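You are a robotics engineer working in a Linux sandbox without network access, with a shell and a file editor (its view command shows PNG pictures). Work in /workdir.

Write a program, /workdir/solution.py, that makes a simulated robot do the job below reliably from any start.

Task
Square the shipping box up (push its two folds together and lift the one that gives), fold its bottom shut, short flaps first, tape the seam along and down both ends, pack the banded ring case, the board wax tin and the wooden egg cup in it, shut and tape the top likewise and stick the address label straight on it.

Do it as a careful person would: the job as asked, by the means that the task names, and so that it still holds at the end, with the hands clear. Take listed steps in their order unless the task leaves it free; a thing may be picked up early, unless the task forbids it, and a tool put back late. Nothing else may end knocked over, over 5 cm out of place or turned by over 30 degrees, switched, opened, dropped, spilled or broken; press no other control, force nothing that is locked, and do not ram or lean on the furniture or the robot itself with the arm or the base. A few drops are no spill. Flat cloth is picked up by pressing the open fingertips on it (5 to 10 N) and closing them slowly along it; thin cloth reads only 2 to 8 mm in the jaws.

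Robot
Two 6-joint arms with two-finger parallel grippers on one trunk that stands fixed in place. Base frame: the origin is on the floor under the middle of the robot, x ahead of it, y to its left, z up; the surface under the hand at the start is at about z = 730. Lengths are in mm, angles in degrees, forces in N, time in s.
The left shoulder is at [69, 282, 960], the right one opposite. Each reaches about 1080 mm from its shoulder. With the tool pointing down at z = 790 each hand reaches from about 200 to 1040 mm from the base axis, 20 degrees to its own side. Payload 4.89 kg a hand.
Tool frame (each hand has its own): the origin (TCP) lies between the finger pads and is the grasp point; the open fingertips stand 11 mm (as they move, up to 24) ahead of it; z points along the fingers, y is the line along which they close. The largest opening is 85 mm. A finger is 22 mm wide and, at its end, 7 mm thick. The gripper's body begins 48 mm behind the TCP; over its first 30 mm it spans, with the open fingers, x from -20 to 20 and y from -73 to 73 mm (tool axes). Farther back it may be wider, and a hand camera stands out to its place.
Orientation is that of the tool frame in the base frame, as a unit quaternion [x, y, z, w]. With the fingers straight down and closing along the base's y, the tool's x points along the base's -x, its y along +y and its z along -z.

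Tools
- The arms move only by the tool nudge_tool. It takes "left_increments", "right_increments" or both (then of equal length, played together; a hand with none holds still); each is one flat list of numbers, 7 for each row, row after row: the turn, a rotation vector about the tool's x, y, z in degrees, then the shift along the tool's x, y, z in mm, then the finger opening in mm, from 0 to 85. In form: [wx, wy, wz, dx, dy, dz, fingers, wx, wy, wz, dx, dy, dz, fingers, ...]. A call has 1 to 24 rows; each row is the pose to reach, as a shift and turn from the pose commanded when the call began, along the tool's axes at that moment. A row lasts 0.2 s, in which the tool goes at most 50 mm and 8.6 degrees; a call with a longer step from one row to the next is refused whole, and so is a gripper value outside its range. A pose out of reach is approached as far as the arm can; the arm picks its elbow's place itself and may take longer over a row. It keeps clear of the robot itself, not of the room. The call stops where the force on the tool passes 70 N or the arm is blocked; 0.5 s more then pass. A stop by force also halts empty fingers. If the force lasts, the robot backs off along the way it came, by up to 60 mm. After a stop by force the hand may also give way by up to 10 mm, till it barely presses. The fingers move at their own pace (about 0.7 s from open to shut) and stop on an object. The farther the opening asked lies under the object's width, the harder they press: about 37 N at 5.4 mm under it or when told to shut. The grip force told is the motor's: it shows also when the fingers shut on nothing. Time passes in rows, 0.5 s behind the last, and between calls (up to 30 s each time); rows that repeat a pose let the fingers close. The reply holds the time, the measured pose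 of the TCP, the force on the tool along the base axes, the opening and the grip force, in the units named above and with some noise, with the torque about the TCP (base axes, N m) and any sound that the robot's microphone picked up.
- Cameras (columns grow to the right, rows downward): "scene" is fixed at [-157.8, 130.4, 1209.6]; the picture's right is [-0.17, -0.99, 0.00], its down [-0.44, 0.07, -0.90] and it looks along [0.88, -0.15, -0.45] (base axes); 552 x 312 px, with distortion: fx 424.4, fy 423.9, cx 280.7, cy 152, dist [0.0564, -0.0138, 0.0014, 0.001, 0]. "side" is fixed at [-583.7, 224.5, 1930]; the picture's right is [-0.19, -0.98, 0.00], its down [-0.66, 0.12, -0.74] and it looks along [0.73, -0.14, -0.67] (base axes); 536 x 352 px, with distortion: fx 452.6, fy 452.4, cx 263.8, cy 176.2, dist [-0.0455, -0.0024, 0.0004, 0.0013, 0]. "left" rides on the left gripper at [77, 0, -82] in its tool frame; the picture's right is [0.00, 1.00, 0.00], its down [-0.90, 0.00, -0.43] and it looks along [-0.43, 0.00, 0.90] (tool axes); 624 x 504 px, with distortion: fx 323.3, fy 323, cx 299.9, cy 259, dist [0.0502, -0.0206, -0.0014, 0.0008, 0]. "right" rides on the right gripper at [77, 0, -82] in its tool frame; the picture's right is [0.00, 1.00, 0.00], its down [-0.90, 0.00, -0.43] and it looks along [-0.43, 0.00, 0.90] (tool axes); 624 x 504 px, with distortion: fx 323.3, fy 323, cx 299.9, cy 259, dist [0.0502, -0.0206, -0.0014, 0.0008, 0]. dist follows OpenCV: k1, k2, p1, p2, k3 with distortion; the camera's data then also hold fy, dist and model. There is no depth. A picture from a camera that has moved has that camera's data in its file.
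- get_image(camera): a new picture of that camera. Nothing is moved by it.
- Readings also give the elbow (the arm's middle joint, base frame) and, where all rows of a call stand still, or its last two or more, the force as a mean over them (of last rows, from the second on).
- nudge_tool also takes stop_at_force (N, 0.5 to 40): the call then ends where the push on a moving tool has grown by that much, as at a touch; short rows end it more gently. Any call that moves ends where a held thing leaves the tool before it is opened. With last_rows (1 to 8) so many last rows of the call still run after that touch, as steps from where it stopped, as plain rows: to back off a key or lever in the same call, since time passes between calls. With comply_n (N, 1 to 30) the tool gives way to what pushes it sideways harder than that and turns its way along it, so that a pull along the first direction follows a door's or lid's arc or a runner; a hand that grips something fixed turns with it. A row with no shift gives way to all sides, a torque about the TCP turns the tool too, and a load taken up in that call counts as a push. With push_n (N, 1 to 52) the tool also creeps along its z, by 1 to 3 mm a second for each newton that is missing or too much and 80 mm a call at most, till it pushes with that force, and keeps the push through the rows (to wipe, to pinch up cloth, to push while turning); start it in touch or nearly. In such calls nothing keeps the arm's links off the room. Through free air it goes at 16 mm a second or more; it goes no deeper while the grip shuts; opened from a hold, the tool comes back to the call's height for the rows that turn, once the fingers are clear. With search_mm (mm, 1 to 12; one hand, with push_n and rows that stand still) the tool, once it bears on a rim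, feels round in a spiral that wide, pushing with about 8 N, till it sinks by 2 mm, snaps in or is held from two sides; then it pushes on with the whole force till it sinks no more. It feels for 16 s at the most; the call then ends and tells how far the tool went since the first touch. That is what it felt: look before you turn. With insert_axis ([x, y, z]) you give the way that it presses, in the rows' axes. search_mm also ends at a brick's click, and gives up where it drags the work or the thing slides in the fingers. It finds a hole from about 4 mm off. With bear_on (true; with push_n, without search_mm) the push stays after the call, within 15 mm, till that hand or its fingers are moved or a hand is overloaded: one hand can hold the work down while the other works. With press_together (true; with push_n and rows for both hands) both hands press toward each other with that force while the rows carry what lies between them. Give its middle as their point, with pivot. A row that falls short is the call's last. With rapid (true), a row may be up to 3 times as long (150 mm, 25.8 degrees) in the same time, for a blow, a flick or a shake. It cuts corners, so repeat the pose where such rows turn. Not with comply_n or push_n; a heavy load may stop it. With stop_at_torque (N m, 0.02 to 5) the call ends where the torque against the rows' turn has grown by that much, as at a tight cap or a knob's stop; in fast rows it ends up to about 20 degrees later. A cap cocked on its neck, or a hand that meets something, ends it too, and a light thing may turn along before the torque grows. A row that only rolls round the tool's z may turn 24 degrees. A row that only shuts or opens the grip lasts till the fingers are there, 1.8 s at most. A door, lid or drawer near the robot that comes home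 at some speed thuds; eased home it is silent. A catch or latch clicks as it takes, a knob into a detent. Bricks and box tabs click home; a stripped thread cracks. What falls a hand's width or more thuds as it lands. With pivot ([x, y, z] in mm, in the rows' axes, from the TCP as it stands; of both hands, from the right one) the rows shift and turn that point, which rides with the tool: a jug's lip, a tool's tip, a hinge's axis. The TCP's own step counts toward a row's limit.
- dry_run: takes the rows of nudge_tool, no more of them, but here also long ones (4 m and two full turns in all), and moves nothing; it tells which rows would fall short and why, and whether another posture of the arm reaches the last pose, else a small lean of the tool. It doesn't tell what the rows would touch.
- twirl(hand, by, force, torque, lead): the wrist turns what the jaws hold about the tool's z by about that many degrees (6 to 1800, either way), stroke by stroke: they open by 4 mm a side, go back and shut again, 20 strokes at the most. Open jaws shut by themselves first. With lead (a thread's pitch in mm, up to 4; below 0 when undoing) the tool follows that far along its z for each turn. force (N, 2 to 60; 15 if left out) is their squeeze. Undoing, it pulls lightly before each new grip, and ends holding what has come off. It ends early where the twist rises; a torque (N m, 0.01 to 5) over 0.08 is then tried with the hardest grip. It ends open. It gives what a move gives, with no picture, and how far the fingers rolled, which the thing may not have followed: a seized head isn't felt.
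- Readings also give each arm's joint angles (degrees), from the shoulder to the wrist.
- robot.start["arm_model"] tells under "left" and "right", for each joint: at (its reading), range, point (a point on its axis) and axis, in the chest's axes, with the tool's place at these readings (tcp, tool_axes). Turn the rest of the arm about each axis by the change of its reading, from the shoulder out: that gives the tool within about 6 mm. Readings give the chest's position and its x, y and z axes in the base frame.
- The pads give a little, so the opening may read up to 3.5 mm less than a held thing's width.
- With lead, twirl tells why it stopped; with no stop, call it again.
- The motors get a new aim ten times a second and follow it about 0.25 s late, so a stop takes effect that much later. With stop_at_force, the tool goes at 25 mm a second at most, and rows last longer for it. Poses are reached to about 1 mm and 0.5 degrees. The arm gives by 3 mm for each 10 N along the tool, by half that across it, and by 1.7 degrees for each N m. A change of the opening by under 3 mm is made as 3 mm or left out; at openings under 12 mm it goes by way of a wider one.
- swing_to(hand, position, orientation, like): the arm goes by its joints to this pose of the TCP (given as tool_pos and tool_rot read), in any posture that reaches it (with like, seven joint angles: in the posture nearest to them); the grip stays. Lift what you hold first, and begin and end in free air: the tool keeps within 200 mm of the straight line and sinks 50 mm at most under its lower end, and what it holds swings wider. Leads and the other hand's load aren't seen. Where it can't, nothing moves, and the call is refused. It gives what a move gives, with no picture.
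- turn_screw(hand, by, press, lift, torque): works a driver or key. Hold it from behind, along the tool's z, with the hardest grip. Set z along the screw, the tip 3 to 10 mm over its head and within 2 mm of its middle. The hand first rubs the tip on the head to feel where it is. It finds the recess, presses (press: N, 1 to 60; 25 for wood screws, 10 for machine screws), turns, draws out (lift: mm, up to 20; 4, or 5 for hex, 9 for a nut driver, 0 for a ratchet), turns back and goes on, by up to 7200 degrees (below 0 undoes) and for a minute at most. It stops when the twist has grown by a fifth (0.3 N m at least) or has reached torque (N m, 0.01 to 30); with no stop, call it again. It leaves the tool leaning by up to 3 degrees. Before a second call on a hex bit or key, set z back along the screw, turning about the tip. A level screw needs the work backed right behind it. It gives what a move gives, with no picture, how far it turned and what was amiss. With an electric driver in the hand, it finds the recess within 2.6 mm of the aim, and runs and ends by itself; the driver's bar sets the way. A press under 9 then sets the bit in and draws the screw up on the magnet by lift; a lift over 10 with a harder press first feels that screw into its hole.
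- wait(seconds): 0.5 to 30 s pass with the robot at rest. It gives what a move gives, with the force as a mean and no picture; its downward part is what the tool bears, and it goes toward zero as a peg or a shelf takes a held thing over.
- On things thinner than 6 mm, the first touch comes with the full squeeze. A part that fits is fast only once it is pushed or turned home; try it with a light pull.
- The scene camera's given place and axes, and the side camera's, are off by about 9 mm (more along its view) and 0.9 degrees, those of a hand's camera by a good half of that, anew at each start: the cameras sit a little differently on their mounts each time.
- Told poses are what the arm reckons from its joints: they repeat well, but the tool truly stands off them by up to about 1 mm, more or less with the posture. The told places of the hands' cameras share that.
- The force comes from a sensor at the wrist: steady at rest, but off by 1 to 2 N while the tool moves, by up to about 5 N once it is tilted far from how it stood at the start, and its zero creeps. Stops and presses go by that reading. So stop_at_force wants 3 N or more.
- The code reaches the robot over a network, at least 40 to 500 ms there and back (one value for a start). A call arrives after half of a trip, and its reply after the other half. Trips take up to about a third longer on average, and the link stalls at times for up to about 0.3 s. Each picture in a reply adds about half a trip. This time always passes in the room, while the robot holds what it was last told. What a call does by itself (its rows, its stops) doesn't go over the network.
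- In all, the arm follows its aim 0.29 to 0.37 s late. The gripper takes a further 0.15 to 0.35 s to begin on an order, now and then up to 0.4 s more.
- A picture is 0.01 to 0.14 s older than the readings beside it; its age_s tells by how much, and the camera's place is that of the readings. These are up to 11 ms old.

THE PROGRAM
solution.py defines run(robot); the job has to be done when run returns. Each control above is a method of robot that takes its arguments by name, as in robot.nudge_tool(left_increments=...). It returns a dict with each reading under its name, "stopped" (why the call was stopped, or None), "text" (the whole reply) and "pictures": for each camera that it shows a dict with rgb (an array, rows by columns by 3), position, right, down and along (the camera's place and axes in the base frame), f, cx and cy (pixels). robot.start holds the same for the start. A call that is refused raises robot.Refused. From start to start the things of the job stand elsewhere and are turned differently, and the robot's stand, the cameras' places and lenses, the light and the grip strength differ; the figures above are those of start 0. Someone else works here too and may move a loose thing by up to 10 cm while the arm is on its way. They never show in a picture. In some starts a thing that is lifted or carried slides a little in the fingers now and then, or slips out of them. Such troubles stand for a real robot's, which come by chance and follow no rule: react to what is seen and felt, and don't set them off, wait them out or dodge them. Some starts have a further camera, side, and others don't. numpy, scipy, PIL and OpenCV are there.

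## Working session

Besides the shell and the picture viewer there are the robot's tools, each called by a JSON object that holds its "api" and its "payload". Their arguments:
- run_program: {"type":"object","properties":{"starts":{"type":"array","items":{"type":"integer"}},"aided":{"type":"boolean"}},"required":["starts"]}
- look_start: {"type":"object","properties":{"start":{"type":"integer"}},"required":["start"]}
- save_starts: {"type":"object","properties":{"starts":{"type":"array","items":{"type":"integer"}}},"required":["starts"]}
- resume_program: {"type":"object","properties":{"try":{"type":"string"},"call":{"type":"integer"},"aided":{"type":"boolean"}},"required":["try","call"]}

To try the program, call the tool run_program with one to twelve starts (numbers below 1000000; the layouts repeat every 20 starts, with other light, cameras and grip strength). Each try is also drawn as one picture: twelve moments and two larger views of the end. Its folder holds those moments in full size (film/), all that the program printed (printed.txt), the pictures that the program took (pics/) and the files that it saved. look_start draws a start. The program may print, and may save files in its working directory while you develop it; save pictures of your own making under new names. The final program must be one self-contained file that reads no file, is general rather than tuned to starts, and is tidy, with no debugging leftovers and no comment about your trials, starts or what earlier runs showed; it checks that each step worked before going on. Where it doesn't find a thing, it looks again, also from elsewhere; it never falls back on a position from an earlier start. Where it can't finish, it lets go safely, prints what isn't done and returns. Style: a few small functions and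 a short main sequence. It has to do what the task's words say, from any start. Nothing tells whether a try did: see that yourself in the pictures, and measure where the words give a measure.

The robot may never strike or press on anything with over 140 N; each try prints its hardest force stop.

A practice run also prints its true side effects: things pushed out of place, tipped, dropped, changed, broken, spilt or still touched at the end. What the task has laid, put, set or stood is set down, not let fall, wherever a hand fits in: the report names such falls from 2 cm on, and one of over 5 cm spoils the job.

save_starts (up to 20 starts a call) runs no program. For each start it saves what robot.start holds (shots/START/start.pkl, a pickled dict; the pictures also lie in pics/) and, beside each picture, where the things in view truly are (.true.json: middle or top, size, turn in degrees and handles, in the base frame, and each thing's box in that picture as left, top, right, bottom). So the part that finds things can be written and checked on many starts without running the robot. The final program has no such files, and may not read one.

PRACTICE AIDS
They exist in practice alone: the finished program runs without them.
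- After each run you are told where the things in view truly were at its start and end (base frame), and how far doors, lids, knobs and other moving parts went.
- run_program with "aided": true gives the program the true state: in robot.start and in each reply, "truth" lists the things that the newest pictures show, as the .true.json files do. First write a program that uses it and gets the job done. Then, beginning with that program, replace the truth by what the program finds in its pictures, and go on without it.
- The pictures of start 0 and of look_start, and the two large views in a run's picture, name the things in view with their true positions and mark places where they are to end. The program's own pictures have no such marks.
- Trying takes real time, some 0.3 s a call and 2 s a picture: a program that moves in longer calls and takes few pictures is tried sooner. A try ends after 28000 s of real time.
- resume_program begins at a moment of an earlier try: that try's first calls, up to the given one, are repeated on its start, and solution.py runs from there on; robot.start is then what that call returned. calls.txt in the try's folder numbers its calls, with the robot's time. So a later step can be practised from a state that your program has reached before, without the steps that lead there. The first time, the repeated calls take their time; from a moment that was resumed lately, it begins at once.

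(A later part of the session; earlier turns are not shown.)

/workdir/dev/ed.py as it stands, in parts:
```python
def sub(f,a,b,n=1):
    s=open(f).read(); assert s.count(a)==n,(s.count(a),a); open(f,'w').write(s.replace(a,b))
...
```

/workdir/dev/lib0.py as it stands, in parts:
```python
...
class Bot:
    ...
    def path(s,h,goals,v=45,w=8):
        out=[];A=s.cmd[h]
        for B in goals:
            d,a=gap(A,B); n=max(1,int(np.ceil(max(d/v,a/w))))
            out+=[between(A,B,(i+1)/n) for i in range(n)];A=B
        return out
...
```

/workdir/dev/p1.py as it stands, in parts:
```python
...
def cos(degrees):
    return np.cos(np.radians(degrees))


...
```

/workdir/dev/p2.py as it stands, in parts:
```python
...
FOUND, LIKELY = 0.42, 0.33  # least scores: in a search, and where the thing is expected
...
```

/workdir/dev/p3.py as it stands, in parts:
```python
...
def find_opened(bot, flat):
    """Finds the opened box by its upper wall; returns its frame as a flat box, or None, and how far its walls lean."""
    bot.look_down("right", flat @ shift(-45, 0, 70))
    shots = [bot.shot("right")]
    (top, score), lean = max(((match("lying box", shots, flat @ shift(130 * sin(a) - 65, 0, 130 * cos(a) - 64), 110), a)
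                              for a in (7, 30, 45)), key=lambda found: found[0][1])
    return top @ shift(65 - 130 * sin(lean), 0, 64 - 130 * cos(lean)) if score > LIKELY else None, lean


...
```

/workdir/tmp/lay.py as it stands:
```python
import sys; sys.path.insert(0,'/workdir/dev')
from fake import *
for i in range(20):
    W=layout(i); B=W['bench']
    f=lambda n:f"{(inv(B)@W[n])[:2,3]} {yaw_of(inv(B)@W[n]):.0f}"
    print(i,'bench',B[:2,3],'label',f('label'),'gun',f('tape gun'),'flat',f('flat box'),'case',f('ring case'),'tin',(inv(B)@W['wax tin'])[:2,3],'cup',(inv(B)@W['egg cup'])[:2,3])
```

```bash
cd /workdir; cat dev/fake.py; cat dev/f.sh; cat dev/build.py; cat dev/sum.py
```

```text
import sys,inspect,collections; sys.path.insert(0,'/workdir/dev')
from lay import things,roll
exec(''.join(open(f'/workdir/dev/p{i}.py').read() for i in (1,2,3)))
np.set_printoptions(precision=0,suppress=True,linewidth=220)
GUN={8:(979,-175,55),18:(886,-242,58),11:(944,-281,55),13:(911,-252,52),12:(925,-213,51),10:(1088,-213,56),16:(1050,-246,55),4:(970,-322,50),7:(1014,-206,56)}
def layout(i):
    if i>=100:
        W=layout(i%100); D=shift(*np.array({1:(488,-275),2:(559,-345),3:(700,-204),4:(630,-133)}[i//100])-W['bench'][:2,3]); return {k:D@T for k,T in W.items()}
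    d=things(i); W={}; W['bench']=place(*roll(i),-45)@shift(309,-544)
    for n,m in {'flat box':'shipping box','ring case':'banded ring case','wax tin':'board wax tin','egg cup':'wooden egg cup','label':'address label','tape gun':'red tape gun'}.items():
        if m in d: T=place(*d[m]['centre'][:2],730,d[m]['yaw'])
        elif n=='tape gun' and i in GUN: T=place(*GUN[i][:2],730,GUN[i][2])
        else: T=W['bench']@{'tape gun':place(280,235,0,100),'ring case':place(260,60,0,30),'wax tin':place(-300,80,0),'egg cup':place(-350,150,0),'label':place(-280,330,0,90)}[n]
        W[n]=T@shift(65) if n=='flat box' else T@turn('z',90) if n=='label' and m in d else place(*T[:3,3],yaw_of(W['bench'])) if n in('wax tin','egg cup') else T
    return W
def chain(h,T):
    q=joints(h,T); A=shift(60,-420,960)@turn('z',q[0])@turn('y',q[1]); B=A@shift(z=425)@turn('y',q[2]); C=B@shift(0,0,392); D=C@shift(0,134,0)
    P=np.array([apply(A,(0,160,0)),apply(B,(0,160,0)),apply(B,(0,-20,0)),apply(C,(0,-20,0)),D[:3,3]])*([1,-1,1] if h=='left' else 1)
    P=np.vstack([P,apply(T,[(0,0,-242),(0,0,-125)])])
    return np.vstack([np.linspace(a,b,n) for a,b,n in zip(P,P[1:],(10,4,10,4,3,4))])
TRUE=dict(BLOCKS,bench=[(-240,240,390,600,60),(-240,240,415,600,130),(-240,240,450,600,200),(-240,240,485,600,265),(-355,-263,498,590,250)])
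def caps(h,T):
    q=joints(h,T); A=shift(60,-420,960)@turn('z',q[0])@turn('y',q[1]); B=A@shift(z=425)@turn('y',q[2]); C=B@shift(0,0,392)
    m=np.array([1,-1,1] if h=='left' else [1,1,1]); f=lambda M,p:apply(M,p)*m
    L=[(f(A,(0,138,0)),f(A,(0,138,400)),46,16),(f(B,(0,27,0)),f(B,(0,165,0)),73,6),(f(B,(0,7,10)),f(B,(0,7,390)),40,16),(f(C,(0,-20,0)),f(C,(0,127,0)),45,6),
      (f(C,(0,134,0)),apply(T,(0,0,-242)),42,5),(apply(T,(0,0,-262)),apply(T,(0,0,-130)),40,6),(apply(T,(0,0,-130)),apply(T,(0,0,-50)),42,4),(apply(T,(77,-20,-90)),apply(T,(77,20,-90)),22,2)]
    return np.vstack([np.linspace(a,b,n) for a,b,r,n in L]),np.concatenate([[r]*n for a,b,r,n in L])
def armgap(L,R):
    (A,a),(B,b)=caps('left',L),caps('right',R); return (np.linalg.norm(A[:,None]-B,axis=-1)-a[:,None]-b).min()
class Fake:
    class Refused(Exception): pass
    def __init__(s,W):
        s.T={'left':tool((675,328,1057),0,180,85),'right':tool((624,-205,992),0,180,85)}; s.g={'left':85,'right':85}; s.W=W; s.start=s.rep(); s.log={}; s.t=0; s.n=0; s.bot=None
    def rep(s,stop=None):
        r={'stopped':stop,'pictures':{}}
        for h in HANDS: r.update({h+'_tool_pos':s.T[h][:3,3],h+'_tool_rot':Rotation.from_matrix(s.T[h][:3,:3]).as_quat(),h+'_gripper_width':max(s.g[h],23 if 'take_gun' in s.where() and s.g[h]==0 else 0)+(2.5 if s.g[h] in(46,52,42,72) else 0),h+'_wrist_force':[0,0,0]})
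        return r
    def where(s): return [f.function for f in inspect.stack(0) if f.function not in ('rep','where','nudge_tool','play','move','run','<module>','<lambda>','one','note')]
    def wait(s,seconds): s.t+=1.2; s.n+=1; return s.rep()
    def note(s,w,k,v,extra=''):
        key=(w,k)
        if key not in s.log or v<s.log[key][0]: s.log[key]=(v,extra)
    def nudge_tool(s,stop_at_force=None,**kw):
        R={k[:-11]:np.reshape(v,(-1,7)) for k,v in kw.items()}; base=dict(s.T); n=len(next(iter(R.values()))); s.t+=n*.2+.9; s.n+=1
        w=s.where(); tag='/'.join(x for x in w[:3][::-1])
        for i in range(n):
            for h,r in R.items():
                T=base[h]@mount(np.r_[r[i,3:6],r[i,:3]]); d,a=apart(T,s.T[h]); assert d<50 and a<8.6,(d,a,w)
                jump=np.abs(joints(h,T)-joints(h,s.T[h])).max(); s.note(tag,'jump'+h[0],-jump)
                s.T[h]=T; s.g[h]=r[i,6]; s.note(tag,'ik'+h[0],margin(h,T),joints(h,T))
                H=hull(T,s.g[h]); C=chain(h,T); s.note(tag,'tab'+h[0],min(H[:,2].min()+5,C[:,2].min()-45)-730)
                for nme,P in (s.bot.places if s.bot and 'label' in s.bot.places else s.W).items():
                    if nme in BLOCKS and nme not in('flat box','open box'): s.note(tag,nme+h[0],min(gap(H,P,TRUE[nme]),gap(C,P,TRUE[nme])-45))
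                s.note(tag,'trunk'+h[0],gap(C[14:],np.eye(4),[(-300,190,-600,600,800)])-45)
            s.note(tag,'arms',armgap(s.T['left'],s.T['right']))
            if stop_at_force and ((w[0]=='overfold' and i==n-3) or (w[0]=='fold_long_flaps' and i==n//2)): return s.rep('force')
        return s.rep()
calibrate=lambda s:None
Bot.shot=lambda s,h:None
Arms.holds=lambda *a:True
_taped=taped
class FS:
    glare=9
    def colours(s,F,xs,ys): return np.dstack([np.abs(ys)[:,None]+0*xs<20]+[0*xs+0*ys[:,None]]*2)*1.,None
Bot.shot=lambda s,h:FS()
def match(name,shots,guess,reach,skew=0):
    if name=='label' and reach==20: return guess,0
    if name in WORLD and (name=='flat box' or name not in FAKE.bot.places): return WORLD[name],.8
    return guess,.8-(0.01*abs(guess[2,3]-795) if name=='lying box' else 0)
_init=Bot.__init__
def init(s,r): _init(s,r); r.bot=s
Bot.__init__=init
cnt=[0]
def feel(s,h):
    w=s.robot.where()[1]; cnt[0]+=1; s.robot.wait(.5)
    if w=='carry': return s.pose(h)[:3,2]*-20*(np.linalg.norm(s.pose('left')[:3,3]-s.pose('right')[:3,3])<270)
    if w=='raise_fold': return np.array([0,0,20.])
    if w=='hold_shut': return np.array([0,0,20.*(s.pose('left')[2,3]-BOXZ[0]<75)])
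    return np.zeros(3)
Arms.feel=feel
BOXZ=[0]; _fl=fold_long_flaps
def fold_long_flaps_(bot,box): BOXZ[0]=box[2,3]; _fl(bot,box)
fold_long_flaps=fold_long_flaps_
def land(s,force,*p): s.roll(force,p); s.bot.robot.t+=5; return inv(s.box)@s.pose(*p)
Roller.land=land
_tg=take_gun
def take_gun(b):
    EV.append(f"gun{margin('right',b.places['tape gun']@GUN_GRIP):.0f}"); _tg(b)
_d,_t,_p=drag_flat,turn_flat,park
def drag_flat(b,f,g): _d(b,f,g); WORLD['flat box']=place(*g[:3,3],yaw_of(f)); EV.append('drag')
def turn_flat(b,f,a):
    mv=b.move; first=[]
    def m(**k):
        mv(**k); first.append(np.degrees(np.arctan2(*(b.aim['right']-b.aim['left'])[1::-1,3])))
    b.move=m; _t(b,f,a); del b.move; WORLD['flat box']=f@turn('z',first[-1]-first[1]); EV.append(f'turn{first[-1]-first[1]:.0f}')
def park(b,n):
    g=best_grip(b,n,False); _p(b,n); EV.append(f"{n[-3:]}:{g[1][0]}{g[0]:.0f}/{g[4]}>{(inv(b.places['bench'])@b.places[n])[:2,3]}")
def one(i,W=None):
    global WORLD,FAKE,EV
    WORLD=W or layout(i); FAKE=Fake(dict(WORLD)); EV=[]; run(FAKE)
    print(i,f't={FAKE.t:.0f} calls={FAKE.n}',*EV); return FAKE.log
if __name__=='__main__':
    from multiprocessing import Pool
    ids=[int(a) for a in sys.argv[1:]] or range(20)
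    with Pool(2) as p: logs=p.map(one,ids,1)
    bad=collections.defaultdict(list)
    for i,L in zip(ids,logs):
        for (w,k),(v,e) in L.items():
            lim={'ik':0,'ju':-25,'ta':3,'ar':15,'tr':20}.get(k[:2],6) if not k.startswith('tape') else 6
            if v<lim and not(k[:4] in('tape','labe') and any(x in w for x in('_gun','peel'))) and not(k[:3] in('rin','wax','egg') and any(x in w for x in('pick','put'))): bad[w,k].append((v,i,e))
    for (w,k),v in bad.items():
        m=min(v,key=lambda x:x[0]); print(f'{w:50s}{k:11s} n={len(v)} worst {m[0]:.0f} @{m[1]} {m[2]}',[x[1] for x in v][:8])
OMP_NUM_THREADS=1 python /workdir/dev/fake.py "$@" 2>&1 | grep -v "^The box\|^[0-9]* t=" | cut -c1-200
"""build.py [plain] | [last N] [from RUN STEP] [extra FILE]"""
import sys,glob,re
a=sys.argv[1:]; src=''.join(open(f'/workdir/dev/p{i}.py').read()+'\n'*(i<3 and not open(f'/workdir/dev/p{i}.py').read().endswith('\n\n\n')) for i in (1,2,3))
if 'plain' not in a:
    first,state,call=0,'',0; last=int(a[a.index('last')+1])+1 if 'last' in a else None
    if 'from' in a:
        run,first=a[a.index('from')+1],int(a[a.index('from')+2]); d=glob.glob(f'/workdir/runs/{run}*')[0]
        for l in open(glob.glob(d+'/**/states.txt',recursive=True)[0]):
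            k,n,s=l.split()
            if int(k)==first: state,call=s,int(n)
        print('resume',d.split('/')[-1],call)
    if 'at' in a:
        import pickle,base64
        d=glob.glob(f"/workdir/runs/{a[a.index('at')+1]}*")[0]; K=pickle.load(open(d+'/shots.pkl','rb')); k=K[int(a[a.index('at')+2])]
        call=k['n']; state=base64.b64encode(pickle.dumps(dict(places=k['places'],offsets=k['alloffsets'] if 'alloffsets' in k else {x['hand']:x['offsets'] for x in K}))).decode(); print('resume',d.split('/')[-1],call)
    if 'extra' in a: src+='\n'+open(a[a.index('extra')+1]).read()
    names=[n for n in open('/workdir/dev/trace.txt').read().split() if re.search(rf'^def {n.rstrip("!")}\(',src,re.M)]
    src+=f'\nFIRST,LAST,BASECALL,STATE,TRACE={first},{last},{call},{state!r},{names}\n'+open('/workdir/dev/wrap.py').read()
compile(src,'solution.py','exec'); open('/workdir/solution.py','w').write(src)
"""Unusual events in the logs of a run."""
import sys,glob,re
for d in sorted(glob.glob(f'/workdir/runs/{sys.argv[1]}*')):
    print('---',d.split('/')[-1]); last=''
    for l in open(d+'/log.txt'):
        l=l.rstrip(); show=False
        if m:=re.search(r'match ([a-z ]+) (-?[\d.]+) \[[^\]]*\] \S+ off \[([^\]]*)\] (\S+)',l):
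            off=max(abs(float(x)) for x in m[3].split())
            if m[1] not in('lying box','bench') and int(l[1:].split()[0])>34 and ((float(m[2])<.52 and not(m[1]=='label' and float(m[2])<.25)) or (off>8 and m[1]!='flat box' and float(m[2])>.25)): show=True
        if re.search(r'JUMP|retrieve|move_gun|NOT HELD|FAILED|False|force \w*None|None \[',l) and 'gun_is_at' not in l: show=True
        if 'STOP' in l and not re.search(r'overfold|fold_long|put:|held thing',l): show=True
        if show: print('  ',re.sub(r'stopped in |the force on the tool|<step:\d+','',l)[:170])
```

```bash
cd /workdir; python - <<'E'
import sys; sys.path.insert(0,'/workdir/dev')
from ed import *
sub(p3,"64 - 130 * cos(lean)) if score > LIKELY else None, lean","64 - 130 * cos(lean)) if score > FOUND else None, lean")
E
sed -i "s/if w=='carry'/if w=='take_box'/" dev/fake.py; cat dev/ed.py; cat dev/trace.txt; time sh dev/f.sh
```

```text
def sub(f,a,b,n=1):
    s=open(f).read(); assert s.count(a)==n,(s.count(a),a); open(f,'w').write(s.replace(a,b))
def between(f,a,b,new):
    s=open(f).read(); i=s.index(a); j=s.index(b,i); open(f,'w').write(s[:i]+new+s[j:])
p1,p2,p3=(f'/workdir/dev/p{i}.py' for i in (1,2,3))
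park pick put! inside! drag_flat turn_flat raise_fold! overfold! tip_over line_up fold_short_flaps take_gun gun_is_at! return_gun taped! peel_label
 retrieve_gun move_gun tip_gun
mapstar/square_up/overfold                        tabl        n=20 worst -8 @7  [0, 1, 2, 3, 4, 5, 6, 7]
take_gun/take_gun/grip_gun                        ring caser  n=1 worst 5 @1  [1]
grip_gun/grasp/jaws                               ring caser  n=1 worst 5 @1  [1]
seal/lay_tape/return_gun                          ring caser  n=1 worst 5 @1  [1]
return_gun/leave_gun/jaws                         ring caser  n=1 worst 5 @1  [1]
park/park/pick                                    tape gunr   n=1 worst 0 @2  [2]
pick/grasp/jaws                                   tape gunr   n=1 worst 0 @2  [2]
tip_over/carry/take_box                           trunkl      n=1 worst 19 @15  [15]
turn_flat/turn_flat/m                             ikl         n=1 worst -3 @16 [  24.   81.    9.   90.   90. -111.] [16]
real	2m52.740s
user	5m34.047s
sys	0m0.892s
```

```bash
cd /workdir; python dev/build.py
```

```text
(no output)
```

{"api": "run_program", "payload": {"starts": [4,9,12,13,14,17,19], "aided": true}}

```text
start 4: the program ran to its end; ended at 1111 s after 456 calls; force stops 0; side effects: none; picture: runs/060_start4/film.png
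truly, at the start (base frame, mm): shipping box middle [593.0, -102.0, 732.0], turned -68.0 degrees; banded ring case middle [788.0, -449.0, 748.0], turned 166.0 degrees; shipping box inside top [556.0, -117.0, 798.0], turned -68.0 degrees; board wax tin middle [734.0, 55.0, 744.0], turned -180.0 degrees; wooden egg cup middle [401.0, -3.0, 750.0], turned -129.0 degrees; address label middle [605.0, 126.0, 805.0], turned -58.0 degrees; wrapping paper roll middle [760.0, 293.0, 855.0], turned -45.0 degrees; label feeder middle [608.0, 128.0, 767.0], turned -58.0 degrees; shipping box right bottom flap middle [583.0, -278.0, 734.0], turned to -0.0 degrees (shut 90.0, open 0.0); shipping box right wall middle [653.0, -251.0, 734.0], turned to 2.0 degrees (shut 90.0, open 0.0); shipping box back bottom flap middle [568.0, -252.0, 740.0], turned to 0.0 degrees (shut 90.0, open 0.0); shipping box back wall middle [642.0, -222.0, 740.0], turned to 178.0 degrees (shut 90.0, open 0.0); shipping box right top flap middle [722.0, -222.0, 734.0], turned to -0.0 degrees (shut 90.0, open 0.0); shipping box back top flap middle [715.0, -193.0, 740.0], turned to 0.0 degrees (shut 90.0, open 0.0); shipping box left top flap middle [652.0, -46.0, 738.0], turned to 0.0 degrees (shut 90.0, open 0.0); shipping box front top flap middle [666.0, -72.0, 732.0], turned to 0.0 degrees (shut 90.0, open 0.0)
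truly, at the end (base frame, mm): shipping box middle [642.0, -135.0, 777.0], turned -33.0 degrees; banded ring case middle [637.0, -221.0, 756.0], turned -84.0 degrees; shipping box inside top [606.0, -191.0, 738.0], turned -33.0 degrees; board wax tin middle [587.0, -145.0, 751.0], turned -158.0 degrees; wooden egg cup middle [572.0, -211.0, 756.0], turned -41.0 degrees; address label middle [623.0, -164.0, 825.0], turned -122.0 degrees; shipping box back top flap middle [593.0, -222.0, 823.0], turned to 90.2 degrees (shut 90.0, open 0.0); shipping box back wall middle [575.0, -250.0, 777.0], turned to 92.8 degrees (shut 90.0, open 0.0); shipping box left top flap middle [556.0, -157.0, 819.0], turned to 90.0 degrees (shut 90.0, open 0.0); shipping box right top flap middle [662.0, -228.0, 819.0], turned to 90.0 degrees (shut 90.0, open 0.0); shipping box front top flap middle [624.0, -163.0, 823.0], turned to 90.4 degrees (shut 90.0, open 0.0); wrapping paper roll middle [760.0, 293.0, 855.0], turned -45.0 degrees; shipping box left wall middle [527.0, -140.0, 777.0], turned to 87.2 degrees (shut 90.0, open 0.0); shipping box back bottom flap middle [593.0, -222.0, 732.0], turned to 90.0 degrees (shut 90.0, open 0.0); shipping box right wall middle [690.0, -245.0, 777.0], turned to 87.2 degrees (shut 90.0, open 0.0); shipping box left bottom flap middle [556.0, -157.0, 735.0], turned to 89.6 degrees (shut 90.0, open 0.0)
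truly, parts that move: shipping box right bottom flap turns from 90 (shut) to 0 (open) degrees: -0 at the start, -0 to 115 on the way, 89.7 at the end; shipping box right wall turns from 90 (shut) to 0 (open) degrees: 2 at the start, 2 to 135 on the way, 87.2 at the end; shipping box back bottom flap turns from 90 (shut) to 0 (open) degrees: 0 at the start, 0 to 90.4 on the way, 90 at the end; shipping box back wall turns from 90 (shut) to 0 (open) degrees: 178 at the start, 45 to 178 on the way, 92.8 at the end; shipping box right top flap turns from 90 (shut) to 0 (open) degrees: -0 at the start, -0 to 116.8 on the way, 90 at the end; shipping box back top flap turns from 90 (shut) to 0 (open) degrees: 0 at the start, -0.5 to 91.2 on the way, 90.2 at the end; shipping box left top flap turns from 90 (shut) to 0 (open) degrees: 0 at the start, 0 to 115 on the way, 90 at the end; shipping box front top flap turns from 90 (shut) to 0 (open) degrees: 0 at the start, 0 to 90.4 on the way, 90.4 at the end
The box is packed, taped and labelled.
calls 456, 1111 s

start 9: the program ran to its end; ended at 1204 s after 503 calls; force stops 0; side effects: none; picture: runs/060_start9/film.png
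truly, at the start (base frame, mm): shipping box middle [663.0, 3.0, 732.0], turned -18.0 degrees; banded ring case middle [718.0, -217.0, 748.0], turned -5.0 degrees; shipping box inside top [651.0, -34.0, 798.0], turned -18.0 degrees; board wax tin middle [464.0, 35.0, 744.0], turned -106.0 degrees; wooden egg cup middle [513.0, 124.0, 750.0], turned 177.0 degrees; address label middle [585.0, 274.0, 805.0], turned -46.0 degrees; wrapping paper roll middle [725.0, 399.0, 855.0], turned -45.0 degrees; label feeder middle [587.0, 276.0, 767.0], turned -46.0 degrees; shipping box back bottom flap middle [762.0, -111.0, 740.0], turned to 0.0 degrees (shut 90.0, open 0.0); shipping box left top flap middle [657.0, 84.0, 738.0], turned to 0.0 degrees (shut 90.0, open 0.0); shipping box front bottom flap middle [639.0, -72.0, 732.0], turned to 0.0 degrees (shut 90.0, open 0.0); shipping box left bottom flap middle [611.0, -59.0, 738.0], turned to 0.0 degrees (shut 90.0, open 0.0); shipping box right bottom flap middle [792.0, -117.0, 734.0], turned to -0.0 degrees (shut 90.0, open 0.0); shipping box front top flap middle [687.0, 78.0, 732.0], turned to 0.0 degrees (shut 90.0, open 0.0); shipping box left wall middle [634.0, 12.0, 738.0], turned to 2.0 degrees (shut 90.0, open 0.0); shipping box back wall middle [786.0, -36.0, 740.0], turned to 178.0 degrees (shut 90.0, open 0.0)
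truly, at the end (base frame, mm): shipping box middle [610.0, -28.0, 777.0], turned -33.0 degrees; banded ring case middle [606.0, -115.0, 756.0], turned 96.0 degrees; shipping box inside top [573.0, -84.0, 738.0], turned -33.0 degrees; wooden egg cup middle [539.0, -103.0, 756.0], turned -95.0 degrees; address label middle [593.0, -55.0, 825.0], turned -123.0 degrees; wrapping paper roll middle [725.0, 399.0, 855.0], turned -45.0 degrees; label feeder middle [587.0, 276.0, 767.0], turned -46.0 degrees; shipping box back top flap middle [559.0, -115.0, 823.0], turned to 90.2 degrees (shut 90.0, open 0.0); shipping box back wall middle [541.0, -142.0, 777.0], turned to 92.3 degrees (shut 90.0, open 0.0); shipping box right top flap middle [628.0, -121.0, 819.0], turned to 90.0 degrees (shut 90.0, open 0.0)
truly, parts that move: shipping box back bottom flap turns from 90 (shut) to 0 (open) degrees: 0 at the start, 0 to 90.4 on the way, 90 at the end; shipping box left top flap turns from 90 (shut) to 0 (open) degrees: 0 at the start, 0 to 115.9 on the way, 90 at the end; shipping box front bottom flap turns from 90 (shut) to 0 (open) degrees: 0 at the start, 0 to 92.2 on the way, 90 at the end; shipping box left bottom flap turns from 90 (shut) to 0 (open) degrees: 0 at the start, 0 to 117 on the way, 89.6 at the end; shipping box right bottom flap turns from 90 (shut) to 0 (open) degrees: -0 at the start, -0.1 to 115.1 on the way, 89.6 at the end; shipping box front top flap turns from 90 (shut) to 0 (open) degrees: 0 at the start, -0.1 to 90.4 on the way, 90.4 at the end; shipping box left wall turns from 90 (shut) to 0 (open) degrees: 2 at the start, 2 to 135 on the way, 87.7 at the end; shipping box back wall turns from 90 (shut) to 0 (open) degrees: 178 at the start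, 45 to 178 on the way, 92.3 at the end
The box is packed, taped and labelled.
calls 503, 1203 s

start 12: the program ran to its end; ended at 1081 s after 474 calls; force stops 0; side effects: none; picture: runs/060_start12/film.png
truly, at the start (base frame, mm): shipping box middle [613.0, 3.0, 732.0], turned -82.0 degrees; banded ring case middle [777.0, -242.0, 748.0], turned 65.0 degrees; shipping box inside top [574.0, -2.0, 798.0], turned -82.0 degrees; board wax tin middle [469.0, 143.0, 744.0], turned 78.0 degrees; wooden egg cup middle [785.0, 84.0, 750.0], turned 27.0 degrees; address label middle [575.0, 231.0, 805.0], turned -55.0 degrees; wrapping paper roll middle [725.0, 399.0, 855.0], turned -45.0 degrees; shipping box right top flap middle [710.0, -145.0, 734.0], turned to -0.0 degrees (shut 90.0, open 0.0); shipping box right wall middle [636.0, -155.0, 734.0], turned to 2.0 degrees (shut 90.0, open 0.0); shipping box back top flap middle [709.0, -114.0, 740.0], turned to 0.0 degrees (shut 90.0, open 0.0); shipping box back wall middle [631.0, -125.0, 740.0], turned to 178.0 degrees (shut 90.0, open 0.0); shipping box right bottom flap middle [561.0, -166.0, 734.0], turned to -0.0 degrees (shut 90.0, open 0.0); label feeder middle [578.0, 233.0, 767.0], turned -55.0 degrees; shipping box back bottom flap middle [553.0, -136.0, 740.0], turned to 0.0 degrees (shut 90.0, open 0.0); red tape gun middle [925.0, -213.0, 759.0], turned 51.0 degrees; packing leaflet middle [917.0, 180.0, 863.0], turned -40.0 degrees
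truly, at the end (base frame, mm): shipping box middle [611.0, -27.0, 777.0], turned -33.0 degrees; banded ring case middle [610.0, -115.0, 756.0], turned 95.0 degrees; shipping box inside top [575.0, -83.0, 738.0], turned -33.0 degrees; board wax tin middle [558.0, -34.0, 751.0], turned -51.0 degrees; wooden egg cup middle [546.0, -100.0, 756.0], turned -156.0 degrees; address label middle [594.0, -57.0, 825.0], turned -123.0 degrees; wrapping paper roll middle [725.0, 399.0, 855.0], turned -45.0 degrees; label feeder middle [578.0, 233.0, 767.0], turned -55.0 degrees; shipping box back top flap middle [562.0, -114.0, 823.0], turned to 90.2 degrees (shut 90.0, open 0.0); shipping box back wall middle [543.0, -142.0, 777.0], turned to 92.8 degrees (shut 90.0, open 0.0); shipping box right top flap middle [630.0, -121.0, 819.0], turned to 90.0 degrees (shut 90.0, open 0.0)
truly, parts that move: shipping box right top flap turns from 90 (shut) to 0 (open) degrees: -0 at the start, -0.1 to 117.7 on the way, 90 at the end; shipping box right wall turns from 90 (shut) to 0 (open) degrees: 2 at the start, 2 to 90.8 on the way, 87.2 at the end; shipping box back top flap turns from 90 (shut) to 0 (open) degrees: 0 at the start, -0.9 to 91.2 on the way, 90.2 at the end; shipping box back wall turns from 90 (shut) to 0 (open) degrees: 178 at the start, 45 to 178 on the way, 92.8 at the end; shipping box right bottom flap turns from 90 (shut) to 0 (open) degrees: -0 at the start, -0 to 112.2 on the way, 89.6 at the end; shipping box back bottom flap turns from 90 (shut) to 0 (open) degrees: 0 at the start, -0.6 to 90.4 on the way, 90 at the end; shipping box left wall turns from 90 (shut) to 0 (open) degrees: 2 at the start, 2 to 135 on the way, 87.2 at the end; shipping box left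 top flap turns from 90 (shut) to 0 (open) degrees: 0 at the start, 0 to 115.9 on the way, 90 at the end
The box is packed, taped and labelled.
calls 474, 1081 s

start 13: the program ran to its end; ended at 199 s after 86 calls; force stops 0; side effects: none; picture: runs/060_start13/film.png
truly, at the start (base frame, mm): shipping box middle [605.0, -118.0, 732.0], turned -59.0 degrees; banded ring case middle [786.0, -78.0, 748.0], turned 35.0 degrees; shipping box inside top [571.0, -138.0, 798.0], turned -59.0 degrees; board wax tin middle [391.0, 15.0, 744.0], turned -123.0 degrees; wooden egg cup middle [508.0, 105.0, 750.0], turned -148.0 degrees; address label middle [597.0, 233.0, 805.0], turned -43.0 degrees; wrapping paper roll middle [690.0, 364.0, 855.0], turned -45.0 degrees; label feeder middle [599.0, 235.0, 767.0], turned -43.0 degrees; shipping box right bottom flap middle [622.0, -293.0, 734.0], turned to -0.0 degrees (shut 90.0, open 0.0); shipping box back bottom flap middle [604.0, -269.0, 740.0], turned to 0.0 degrees (shut 90.0, open 0.0); shipping box back wall middle [672.0, -229.0, 740.0], turned to 178.0 degrees (shut 90.0, open 0.0); shipping box back top flap middle [739.0, -189.0, 740.0], turned to 0.0 degrees (shut 90.0, open 0.0); packing leaflet middle [896.0, 120.0, 863.0], turned -42.0 degrees; shipping box front bottom flap middle [538.0, -158.0, 732.0], turned to 0.0 degrees (shut 90.0, open 0.0); shipping box left top flap middle [655.0, -53.0, 738.0], turned to 0.0 degrees (shut 90.0, open 0.0); shipping box left bottom flap middle [526.0, -130.0, 738.0], turned to 0.0 degrees (shut 90.0, open 0.0)
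truly, at the end (base frame, mm): shipping box middle [558.0, -120.0, 732.0], turned -48.0 degrees; banded ring case middle [412.0, 128.0, 748.0], turned 30.0 degrees; shipping box inside top [529.0, -147.0, 798.0], turned -48.0 degrees; board wax tin middle [391.0, 15.0, 744.0], turned -123.0 degrees; wooden egg cup middle [508.0, 105.0, 750.0], turned -148.0 degrees; address label middle [597.0, 233.0, 805.0], turned -43.0 degrees; shipping box left bottom flap middle [471.0, -135.0, 777.0], turned to 0.0 degrees (shut 90.0, open 0.0); shipping box front bottom flap middle [499.0, -173.0, 732.0], turned to 0.0 degrees (shut 90.0, open 0.0); shipping box back bottom flap middle [565.0, -247.0, 819.0], turned to 0.0 degrees (shut 90.0, open 0.0); shipping box left wall middle [527.0, -85.0, 777.0], turned to 40.1 degrees (shut 90.0, open 0.0); shipping box right bottom flap middle [599.0, -279.0, 774.0], turned to -0.0 degrees (shut 90.0, open 0.0); shipping box back wall middle [624.0, -194.0, 819.0], turned to 139.9 degrees (shut 90.0, open 0.0); shipping box left top flap middle [583.0, -36.0, 777.0], turned to 0.0 degrees (shut 90.0, open 0.0); shipping box front top flap middle [617.0, -68.0, 732.0], turned to 0.3 degrees (shut 90.0, open 0.0); shipping box back top flap middle [683.0, -142.0, 819.0], turned to 0.0 degrees (shut 90.0, open 0.0)
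truly, parts that move: shipping box right bottom flap turns from 90 (shut) to 0 (open) degrees: -0 at the start, -0 to -0 on the way, -0 at the end; shipping box back bottom flap turns from 90 (shut) to 0 (open) degrees: 0 at the start, 0 to 0 on the way, 0 at the end; shipping box back wall turns from 90 (shut) to 0 (open) degrees: 178 at the start, 108 to 178 on the way, 139.9 at the end; shipping box back top flap turns from 90 (shut) to 0 (open) degrees: 0 at the start, 0 to 0 on the way, 0 at the end; shipping box front bottom flap turns from 90 (shut) to 0 (open) degrees: 0 at the start, 0 to 0 on the way, 0 at the end; shipping box left top flap turns from 90 (shut) to 0 (open) degrees: 0 at the start, 0 to 0 on the way, 0 at the end; shipping box left bottom flap turns from 90 (shut) to 0 (open) degrees: 0 at the start, 0 to 0 on the way, 0 at the end; shipping box front top flap turns from 90 (shut) to 0 (open) degrees: 0 at the start, 0 to 0.3 on the way, 0.3 at the end
Stopped: a hand fell short of its pose. Not done: square the box up, stand it bottom up, shut and tape its bottom, turn it upright, pack the goods, shut and tape its top, stick the label on.
calls 86, 199 s

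start 14: the program ran to its end; ended at 1081 s after 483 calls; force stops 0; side effects: none; picture: runs/060_start14/film.png
truly, at the start (base frame, mm): shipping box middle [696.0, -46.0, 732.0], turned -45.0 degrees; banded ring case middle [817.0, -322.0, 748.0], turned -46.0 degrees; shipping box inside top [668.0, -74.0, 798.0], turned -45.0 degrees; board wax tin middle [611.0, 69.0, 744.0], turned 108.0 degrees; wooden egg cup middle [544.0, 203.0, 750.0], turned 95.0 degrees; address label middle [677.0, 232.0, 805.0], turned -45.0 degrees; label feeder middle [680.0, 234.0, 767.0], turned -45.0 degrees; shipping box left top flap middle [728.0, 28.0, 738.0], turned to 0.0 degrees (shut 90.0, open 0.0); shipping box left wall middle [675.0, -25.0, 738.0], turned to 2.0 degrees (shut 90.0, open 0.0); wrapping paper roll middle [796.0, 399.0, 855.0], turned -45.0 degrees; shipping box front top flap middle [752.0, 10.0, 732.0], turned to 0.0 degrees (shut 90.0, open 0.0); shipping box left bottom flap middle [622.0, -78.0, 738.0], turned to 0.0 degrees (shut 90.0, open 0.0); shipping box front bottom flap middle [641.0, -102.0, 732.0], turned to 0.0 degrees (shut 90.0, open 0.0); shipping box back bottom flap middle [733.0, -194.0, 740.0], turned to 0.0 degrees (shut 90.0, open 0.0); shipping box right bottom flap middle [757.0, -212.0, 734.0], turned to -0.0 degrees (shut 90.0, open 0.0); shipping box back wall middle [788.0, -138.0, 740.0], turned to 178.0 degrees (shut 90.0, open 0.0)
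truly, at the end (base frame, mm): shipping box middle [682.0, -29.0, 777.0], turned -33.0 degrees; banded ring case middle [680.0, -114.0, 756.0], turned -83.0 degrees; shipping box inside top [646.0, -85.0, 738.0], turned -33.0 degrees; board wax tin middle [629.0, -40.0, 751.0], turned 40.0 degrees; wooden egg cup middle [614.0, -103.0, 756.0], turned 152.0 degrees; address label middle [667.0, -60.0, 825.0], turned -123.0 degrees; wrapping paper roll middle [796.0, 399.0, 855.0], turned -45.0 degrees; label feeder middle [680.0, 234.0, 767.0], turned -45.0 degrees; shipping box back top flap middle [631.0, -116.0, 823.0], turned to 90.2 degrees (shut 90.0, open 0.0); shipping box back wall middle [613.0, -144.0, 777.0], turned to 92.2 degrees (shut 90.0, open 0.0)
truly, parts that move: shipping box left top flap turns from 90 (shut) to 0 (open) degrees: 0 at the start, 0 to 116.2 on the way, 90 at the end; shipping box left wall turns from 90 (shut) to 0 (open) degrees: 2 at the start, 2 to 135 on the way, 87.8 at the end; shipping box front top flap turns from 90 (shut) to 0 (open) degrees: 0 at the start, 0 to 90.4 on the way, 90.4 at the end; shipping box left bottom flap turns from 90 (shut) to 0 (open) degrees: 0 at the start, -0.1 to 116.3 on the way, 89.6 at the end; shipping box front bottom flap turns from 90 (shut) to 0 (open) degrees: 0 at the start, 0 to 91.8 on the way, 90 at the end; shipping box back bottom flap turns from 90 (shut) to 0 (open) degrees: 0 at the start, 0 to 90.4 on the way, 90 at the end; shipping box right bottom flap turns from 90 (shut) to 0 (open) degrees: -0 at the start, -0 to 115.5 on the way, 89.7 at the end; shipping box back wall turns from 90 (shut) to 0 (open) degrees: 178 at the start, 45 to 178 on the way, 92.2 at the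 end
The box is packed, taped and labelled.
calls 483, 1081 s

start 17: the program ran to its end; ended at 1112 s after 488 calls; force stops 0; side effects: none; picture: runs/060_start17/film.png
truly, at the start (base frame, mm): shipping box middle [665.0, -72.0, 732.0], turned -57.0 degrees; banded ring case middle [809.0, -316.0, 748.0], turned 31.0 degrees; shipping box inside top [631.0, -94.0, 798.0], turned -57.0 degrees; board wax tin middle [447.0, 114.0, 744.0], turned -141.0 degrees; wooden egg cup middle [662.0, 127.0, 750.0], turned 118.0 degrees; address label middle [623.0, 260.0, 805.0], turned -48.0 degrees; label feeder middle [625.0, 262.0, 767.0], turned -48.0 degrees; wrapping paper roll middle [725.0, 399.0, 855.0], turned -45.0 degrees; packing leaflet middle [921.0, 140.0, 863.0], turned -45.0 degrees; shipping box left top flap middle [711.0, -6.0, 738.0], turned to 0.0 degrees (shut 90.0, open 0.0); shipping box front bottom flap middle [599.0, -115.0, 732.0], turned to 0.0 degrees (shut 90.0, open 0.0); shipping box front top flap middle [731.0, -29.0, 732.0], turned to 0.0 degrees (shut 90.0, open 0.0); shipping box left bottom flap middle [585.0, -88.0, 738.0], turned to 0.0 degrees (shut 90.0, open 0.0); shipping box back bottom flap middle [670.0, -224.0, 740.0], turned to 0.0 degrees (shut 90.0, open 0.0); shipping box left wall middle [648.0, -47.0, 738.0], turned to 2.0 degrees (shut 90.0, open 0.0); shipping box right bottom flap middle [689.0, -247.0, 734.0], turned to -0.0 degrees (shut 90.0, open 0.0)
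truly, at the end (base frame, mm): shipping box middle [611.0, -28.0, 777.0], turned -33.0 degrees; banded ring case middle [607.0, -114.0, 756.0], turned 96.0 degrees; shipping box inside top [575.0, -84.0, 738.0], turned -33.0 degrees; board wax tin middle [557.0, -35.0, 751.0], turned 137.0 degrees; wooden egg cup middle [543.0, -101.0, 756.0], turned 175.0 degrees; address label middle [591.0, -55.0, 825.0], turned -124.0 degrees; wrapping paper roll middle [725.0, 399.0, 855.0], turned -45.0 degrees; label feeder middle [625.0, 262.0, 767.0], turned -48.0 degrees; shipping box back top flap middle [561.0, -115.0, 823.0], turned to 90.2 degrees (shut 90.0, open 0.0); shipping box back wall middle [542.0, -142.0, 777.0], turned to 92.3 degrees (shut 90.0, open 0.0); shipping box right top flap middle [630.0, -121.0, 819.0], turned to 90.0 degrees (shut 90.0, open 0.0)
truly, parts that move: shipping box left top flap turns from 90 (shut) to 0 (open) degrees: 0 at the start, 0 to 117.2 on the way, 90 at the end; shipping box front bottom flap turns from 90 (shut) to 0 (open) degrees: 0 at the start, 0 to 92 on the way, 90 at the end; shipping box front top flap turns from 90 (shut) to 0 (open) degrees: 0 at the start, 0 to 90.4 on the way, 90.4 at the end; shipping box left bottom flap turns from 90 (shut) to 0 (open) degrees: 0 at the start, -0.2 to 117.5 on the way, 89.6 at the end; shipping box back bottom flap turns from 90 (shut) to 0 (open) degrees: 0 at the start, 0 to 90.4 on the way, 90 at the end; shipping box left wall turns from 90 (shut) to 0 (open) degrees: 2 at the start, 2 to 135 on the way, 87.7 at the end; shipping box right bottom flap turns from 90 (shut) to 0 (open) degrees: -0 at the start, -0 to 116.3 on the way, 89.6 at the end; shipping box back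 top flap turns from 90 (shut) to 0 (open) degrees: 0 at the start, -0.4 to 91.3 on the way, 90.2 at the end
The box is packed, taped and labelled.
calls 488, 1112 s

start 19: the program ran to its end; ended at 993 s after 448 calls; force stops 0; side effects: none; picture: runs/060_start19/film.png
truly, at the start (base frame, mm): shipping box middle [604.0, 27.0, 732.0], turned -49.0 degrees; banded ring case middle [787.0, -282.0, 748.0], turned 157.0 degrees; shipping box inside top [574.0, 1.0, 798.0], turned -49.0 degrees; board wax tin middle [450.0, 136.0, 744.0], turned 25.0 degrees; wooden egg cup middle [730.0, 129.0, 750.0], turned -149.0 degrees; address label middle [636.0, 287.0, 805.0], turned -42.0 degrees; label feeder middle [638.0, 290.0, 767.0], turned -42.0 degrees; wrapping paper roll middle [760.0, 435.0, 855.0], turned -45.0 degrees; shipping box left top flap middle [640.0, 99.0, 738.0], turned to 0.0 degrees (shut 90.0, open 0.0); shipping box back bottom flap middle [630.0, -122.0, 740.0], turned to 0.0 degrees (shut 90.0, open 0.0); shipping box right bottom flap middle [653.0, -142.0, 734.0], turned to -0.0 degrees (shut 90.0, open 0.0); shipping box front top flap middle [663.0, 79.0, 732.0], turned to 0.0 degrees (shut 90.0, open 0.0); shipping box left wall middle [584.0, 50.0, 738.0], turned to 2.0 degrees (shut 90.0, open 0.0); shipping box back wall middle [689.0, -70.0, 740.0], turned to 178.0 degrees (shut 90.0, open 0.0); shipping box right wall middle [709.0, -93.0, 734.0], turned to 2.0 degrees (shut 90.0, open 0.0); shipping box front bottom flap middle [544.0, -25.0, 732.0], turned to 0.0 degrees (shut 90.0, open 0.0)
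truly, at the end (base frame, mm): shipping box middle [644.0, 10.0, 777.0], turned -33.0 degrees; banded ring case middle [639.0, -76.0, 756.0], turned -84.0 degrees; shipping box inside top [608.0, -46.0, 738.0], turned -33.0 degrees; board wax tin middle [588.0, 1.0, 751.0], turned -58.0 degrees; wooden egg cup middle [575.0, -65.0, 756.0], turned -91.0 degrees; address label middle [622.0, -19.0, 825.0], turned -123.0 degrees; label feeder middle [638.0, 290.0, 767.0], turned -42.0 degrees; wrapping paper roll middle [760.0, 435.0, 855.0], turned -45.0 degrees
truly, parts that move: shipping box left top flap turns from 90 (shut) to 0 (open) degrees: 0 at the start, 0 to 114.9 on the way, 90 at the end; shipping box back bottom flap turns from 90 (shut) to 0 (open) degrees: 0 at the start, -0.8 to 90.4 on the way, 90 at the end; shipping box right bottom flap turns from 90 (shut) to 0 (open) degrees: -0 at the start, -0 to 106.7 on the way, 89.6 at the end; shipping box front top flap turns from 90 (shut) to 0 (open) degrees: 0 at the start, 0 to 90.4 on the way, 90.4 at the end; shipping box left wall turns from 90 (shut) to 0 (open) degrees: 2 at the start, 2 to 135 on the way, 87.1 at the end; shipping box back wall turns from 90 (shut) to 0 (open) degrees: 178 at the start, 45 to 178 on the way, 92.9 at the end; shipping box right wall turns from 90 (shut) to 0 (open) degrees: 2 at the start, 2 to 135 on the way, 87.1 at the end; shipping box front bottom flap turns from 90 (shut) to 0 (open) degrees: 0 at the start, -0.3 to 91.3 on the way, 90 at the end
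The box is packed, taped and labelled.
calls 448, 993 s
```

```bash
cd /workdir; python dev/sum.py 060; tail -25 runs/060_start13/log.txt | cut -c1-260
```

```text
--- 060_start12
   [73 155s] raise_fold:749<square_up:793 force None [32.9 41. ]
   [74 156s] feel:196<_feel:1330 force None [33.5 40.6]
   [76 164s] < raise_fold False
   [373 827s] match shut box 0.51 [580.  -84.8 777. ] 146.5 off [-2.3  2.7] 0.0
   [452 1009s] match label 0.25 [578.6 267.7 730. ] 37.0 off [23.2 29.2] 2.0
--- 060_start13
   [82 191s] FAILED Trouble('a hand fell short of its pose') step:1359 square_up:794 wrapped:1312 overfold:767 fly:265 move:255
--- 060_start14
--- 060_start17
--- 060_start19
   [39 77s]   NOT HELD right 50 45.9 46 grasp:192<pick:620
   [43 81s] match ring case 0.68 [ 819.5 -341.1  730. ] -23.9 off [ 54.5 -41.5] -1.3
   [155 320s] match shut box 0.52 [619.2 -49.9 841.5] 146.2 off [-10.3   2.7] -1.4
   [349 748s] match shut box 0.47 [611.  -47.4 777. ] 147.2 off [-1.3  2.7] 0.5
--- 060_start4
   [357 849s] match shut box 0.50 [ 609.3 -192.4  777. ] 147.5 off [-2.3  3.7] 0.5
   [436 1043s] match label 0.28 [609.9 163.6 730. ] 33.6 off [23.2 29.2] 2.0
   [454 1104s] match label 0.47 [ 623.4 -163.9  748. ] -32.5 off [-1.8  0.2] -0.0
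--- 060_start9
   [99 225s] raise_fold:749<square_up:793 force None [33.9 42. ]
   [100 227s] feel:196<_feel:1330 force None [34.9 41.6]
   [102 234s] < raise_fold False
[33 69s] > park ring case
[33 69s] > pick ring case
[36 75s]   pic 9 T [605.0, -118.0, 732.0] -59.0 0 bw=178 lw=2
[36 75s] match ring case 0.78 [785.6 -78.7 730. ] 34.6 off [-1.5 -0.5] 0.0
[40 85s]   TRUE banded ring case [787.0, -80.0, 749.0] -> [787.0, -79.0, 808.0] 34.0 tilt 0
[40 85s] > put right 880 35
[41 86s]   TRUE banded ring case [787.0, -79.0, 808.0] -> [787.0, -79.0, 853.0] 34.0 tilt 0
[42 90s]   TRUE banded ring case [787.0, -79.0, 853.0] -> [411.0, 128.0, 784.0] 30.0 tilt 1
[43 93s]   TRUE banded ring case [411.0, 128.0, 784.0] -> [412.0, 128.0, 749.0] 30.0 tilt 0
[45 97s] < put True
[47 98s]   pic 10 T [605.0, -118.0, 732.0] -59.0 0 bw=178 lw=2
[47 98s] match ring case 0.74 [411.1 128.3 730. ] -150.0 off [-1.5 -0.5] 0.0
[50 104s]   pic 11 T [605.0, -118.0, 732.0] -59.0 0 bw=178 lw=2
[50 104s] match flat box 0.65 [ 639.2 -172.9  730. ] -59.5 off [0.3 0.3] -0.0
[50 104s] > drag_flat
[57 119s]   pic 12 T [572.0, -114.0, 732.0] -60.0 0 bw=178 lw=2
[57 119s] match flat box 0.65 [ 606.2 -170.3  730. ] -60.1 off [2.3 1.3] -0.6
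[57 119s] > turn_flat 15.383814071114898
[68 147s]   pic 13 T [561.0, -123.0, 732.0] -48.0 0 bw=178 lw=2
[68 147s] match flat box 0.64 [ 604.4 -170.5  730. ] -48.3 off [-0.7 -1.7] 11.8
[68 147s] > raise_fold 30
[74 169s]   feel right [ 10.7 -14.4   9.9] raise_fold:751
[78 183s] < raise_fold True
[78 183s] > overfold
[82 191s] FAILED Trouble('a hand fell short of its pose') step:1359 square_up:794 wrapped:1312 overfold:767 fly:265 move:255
```

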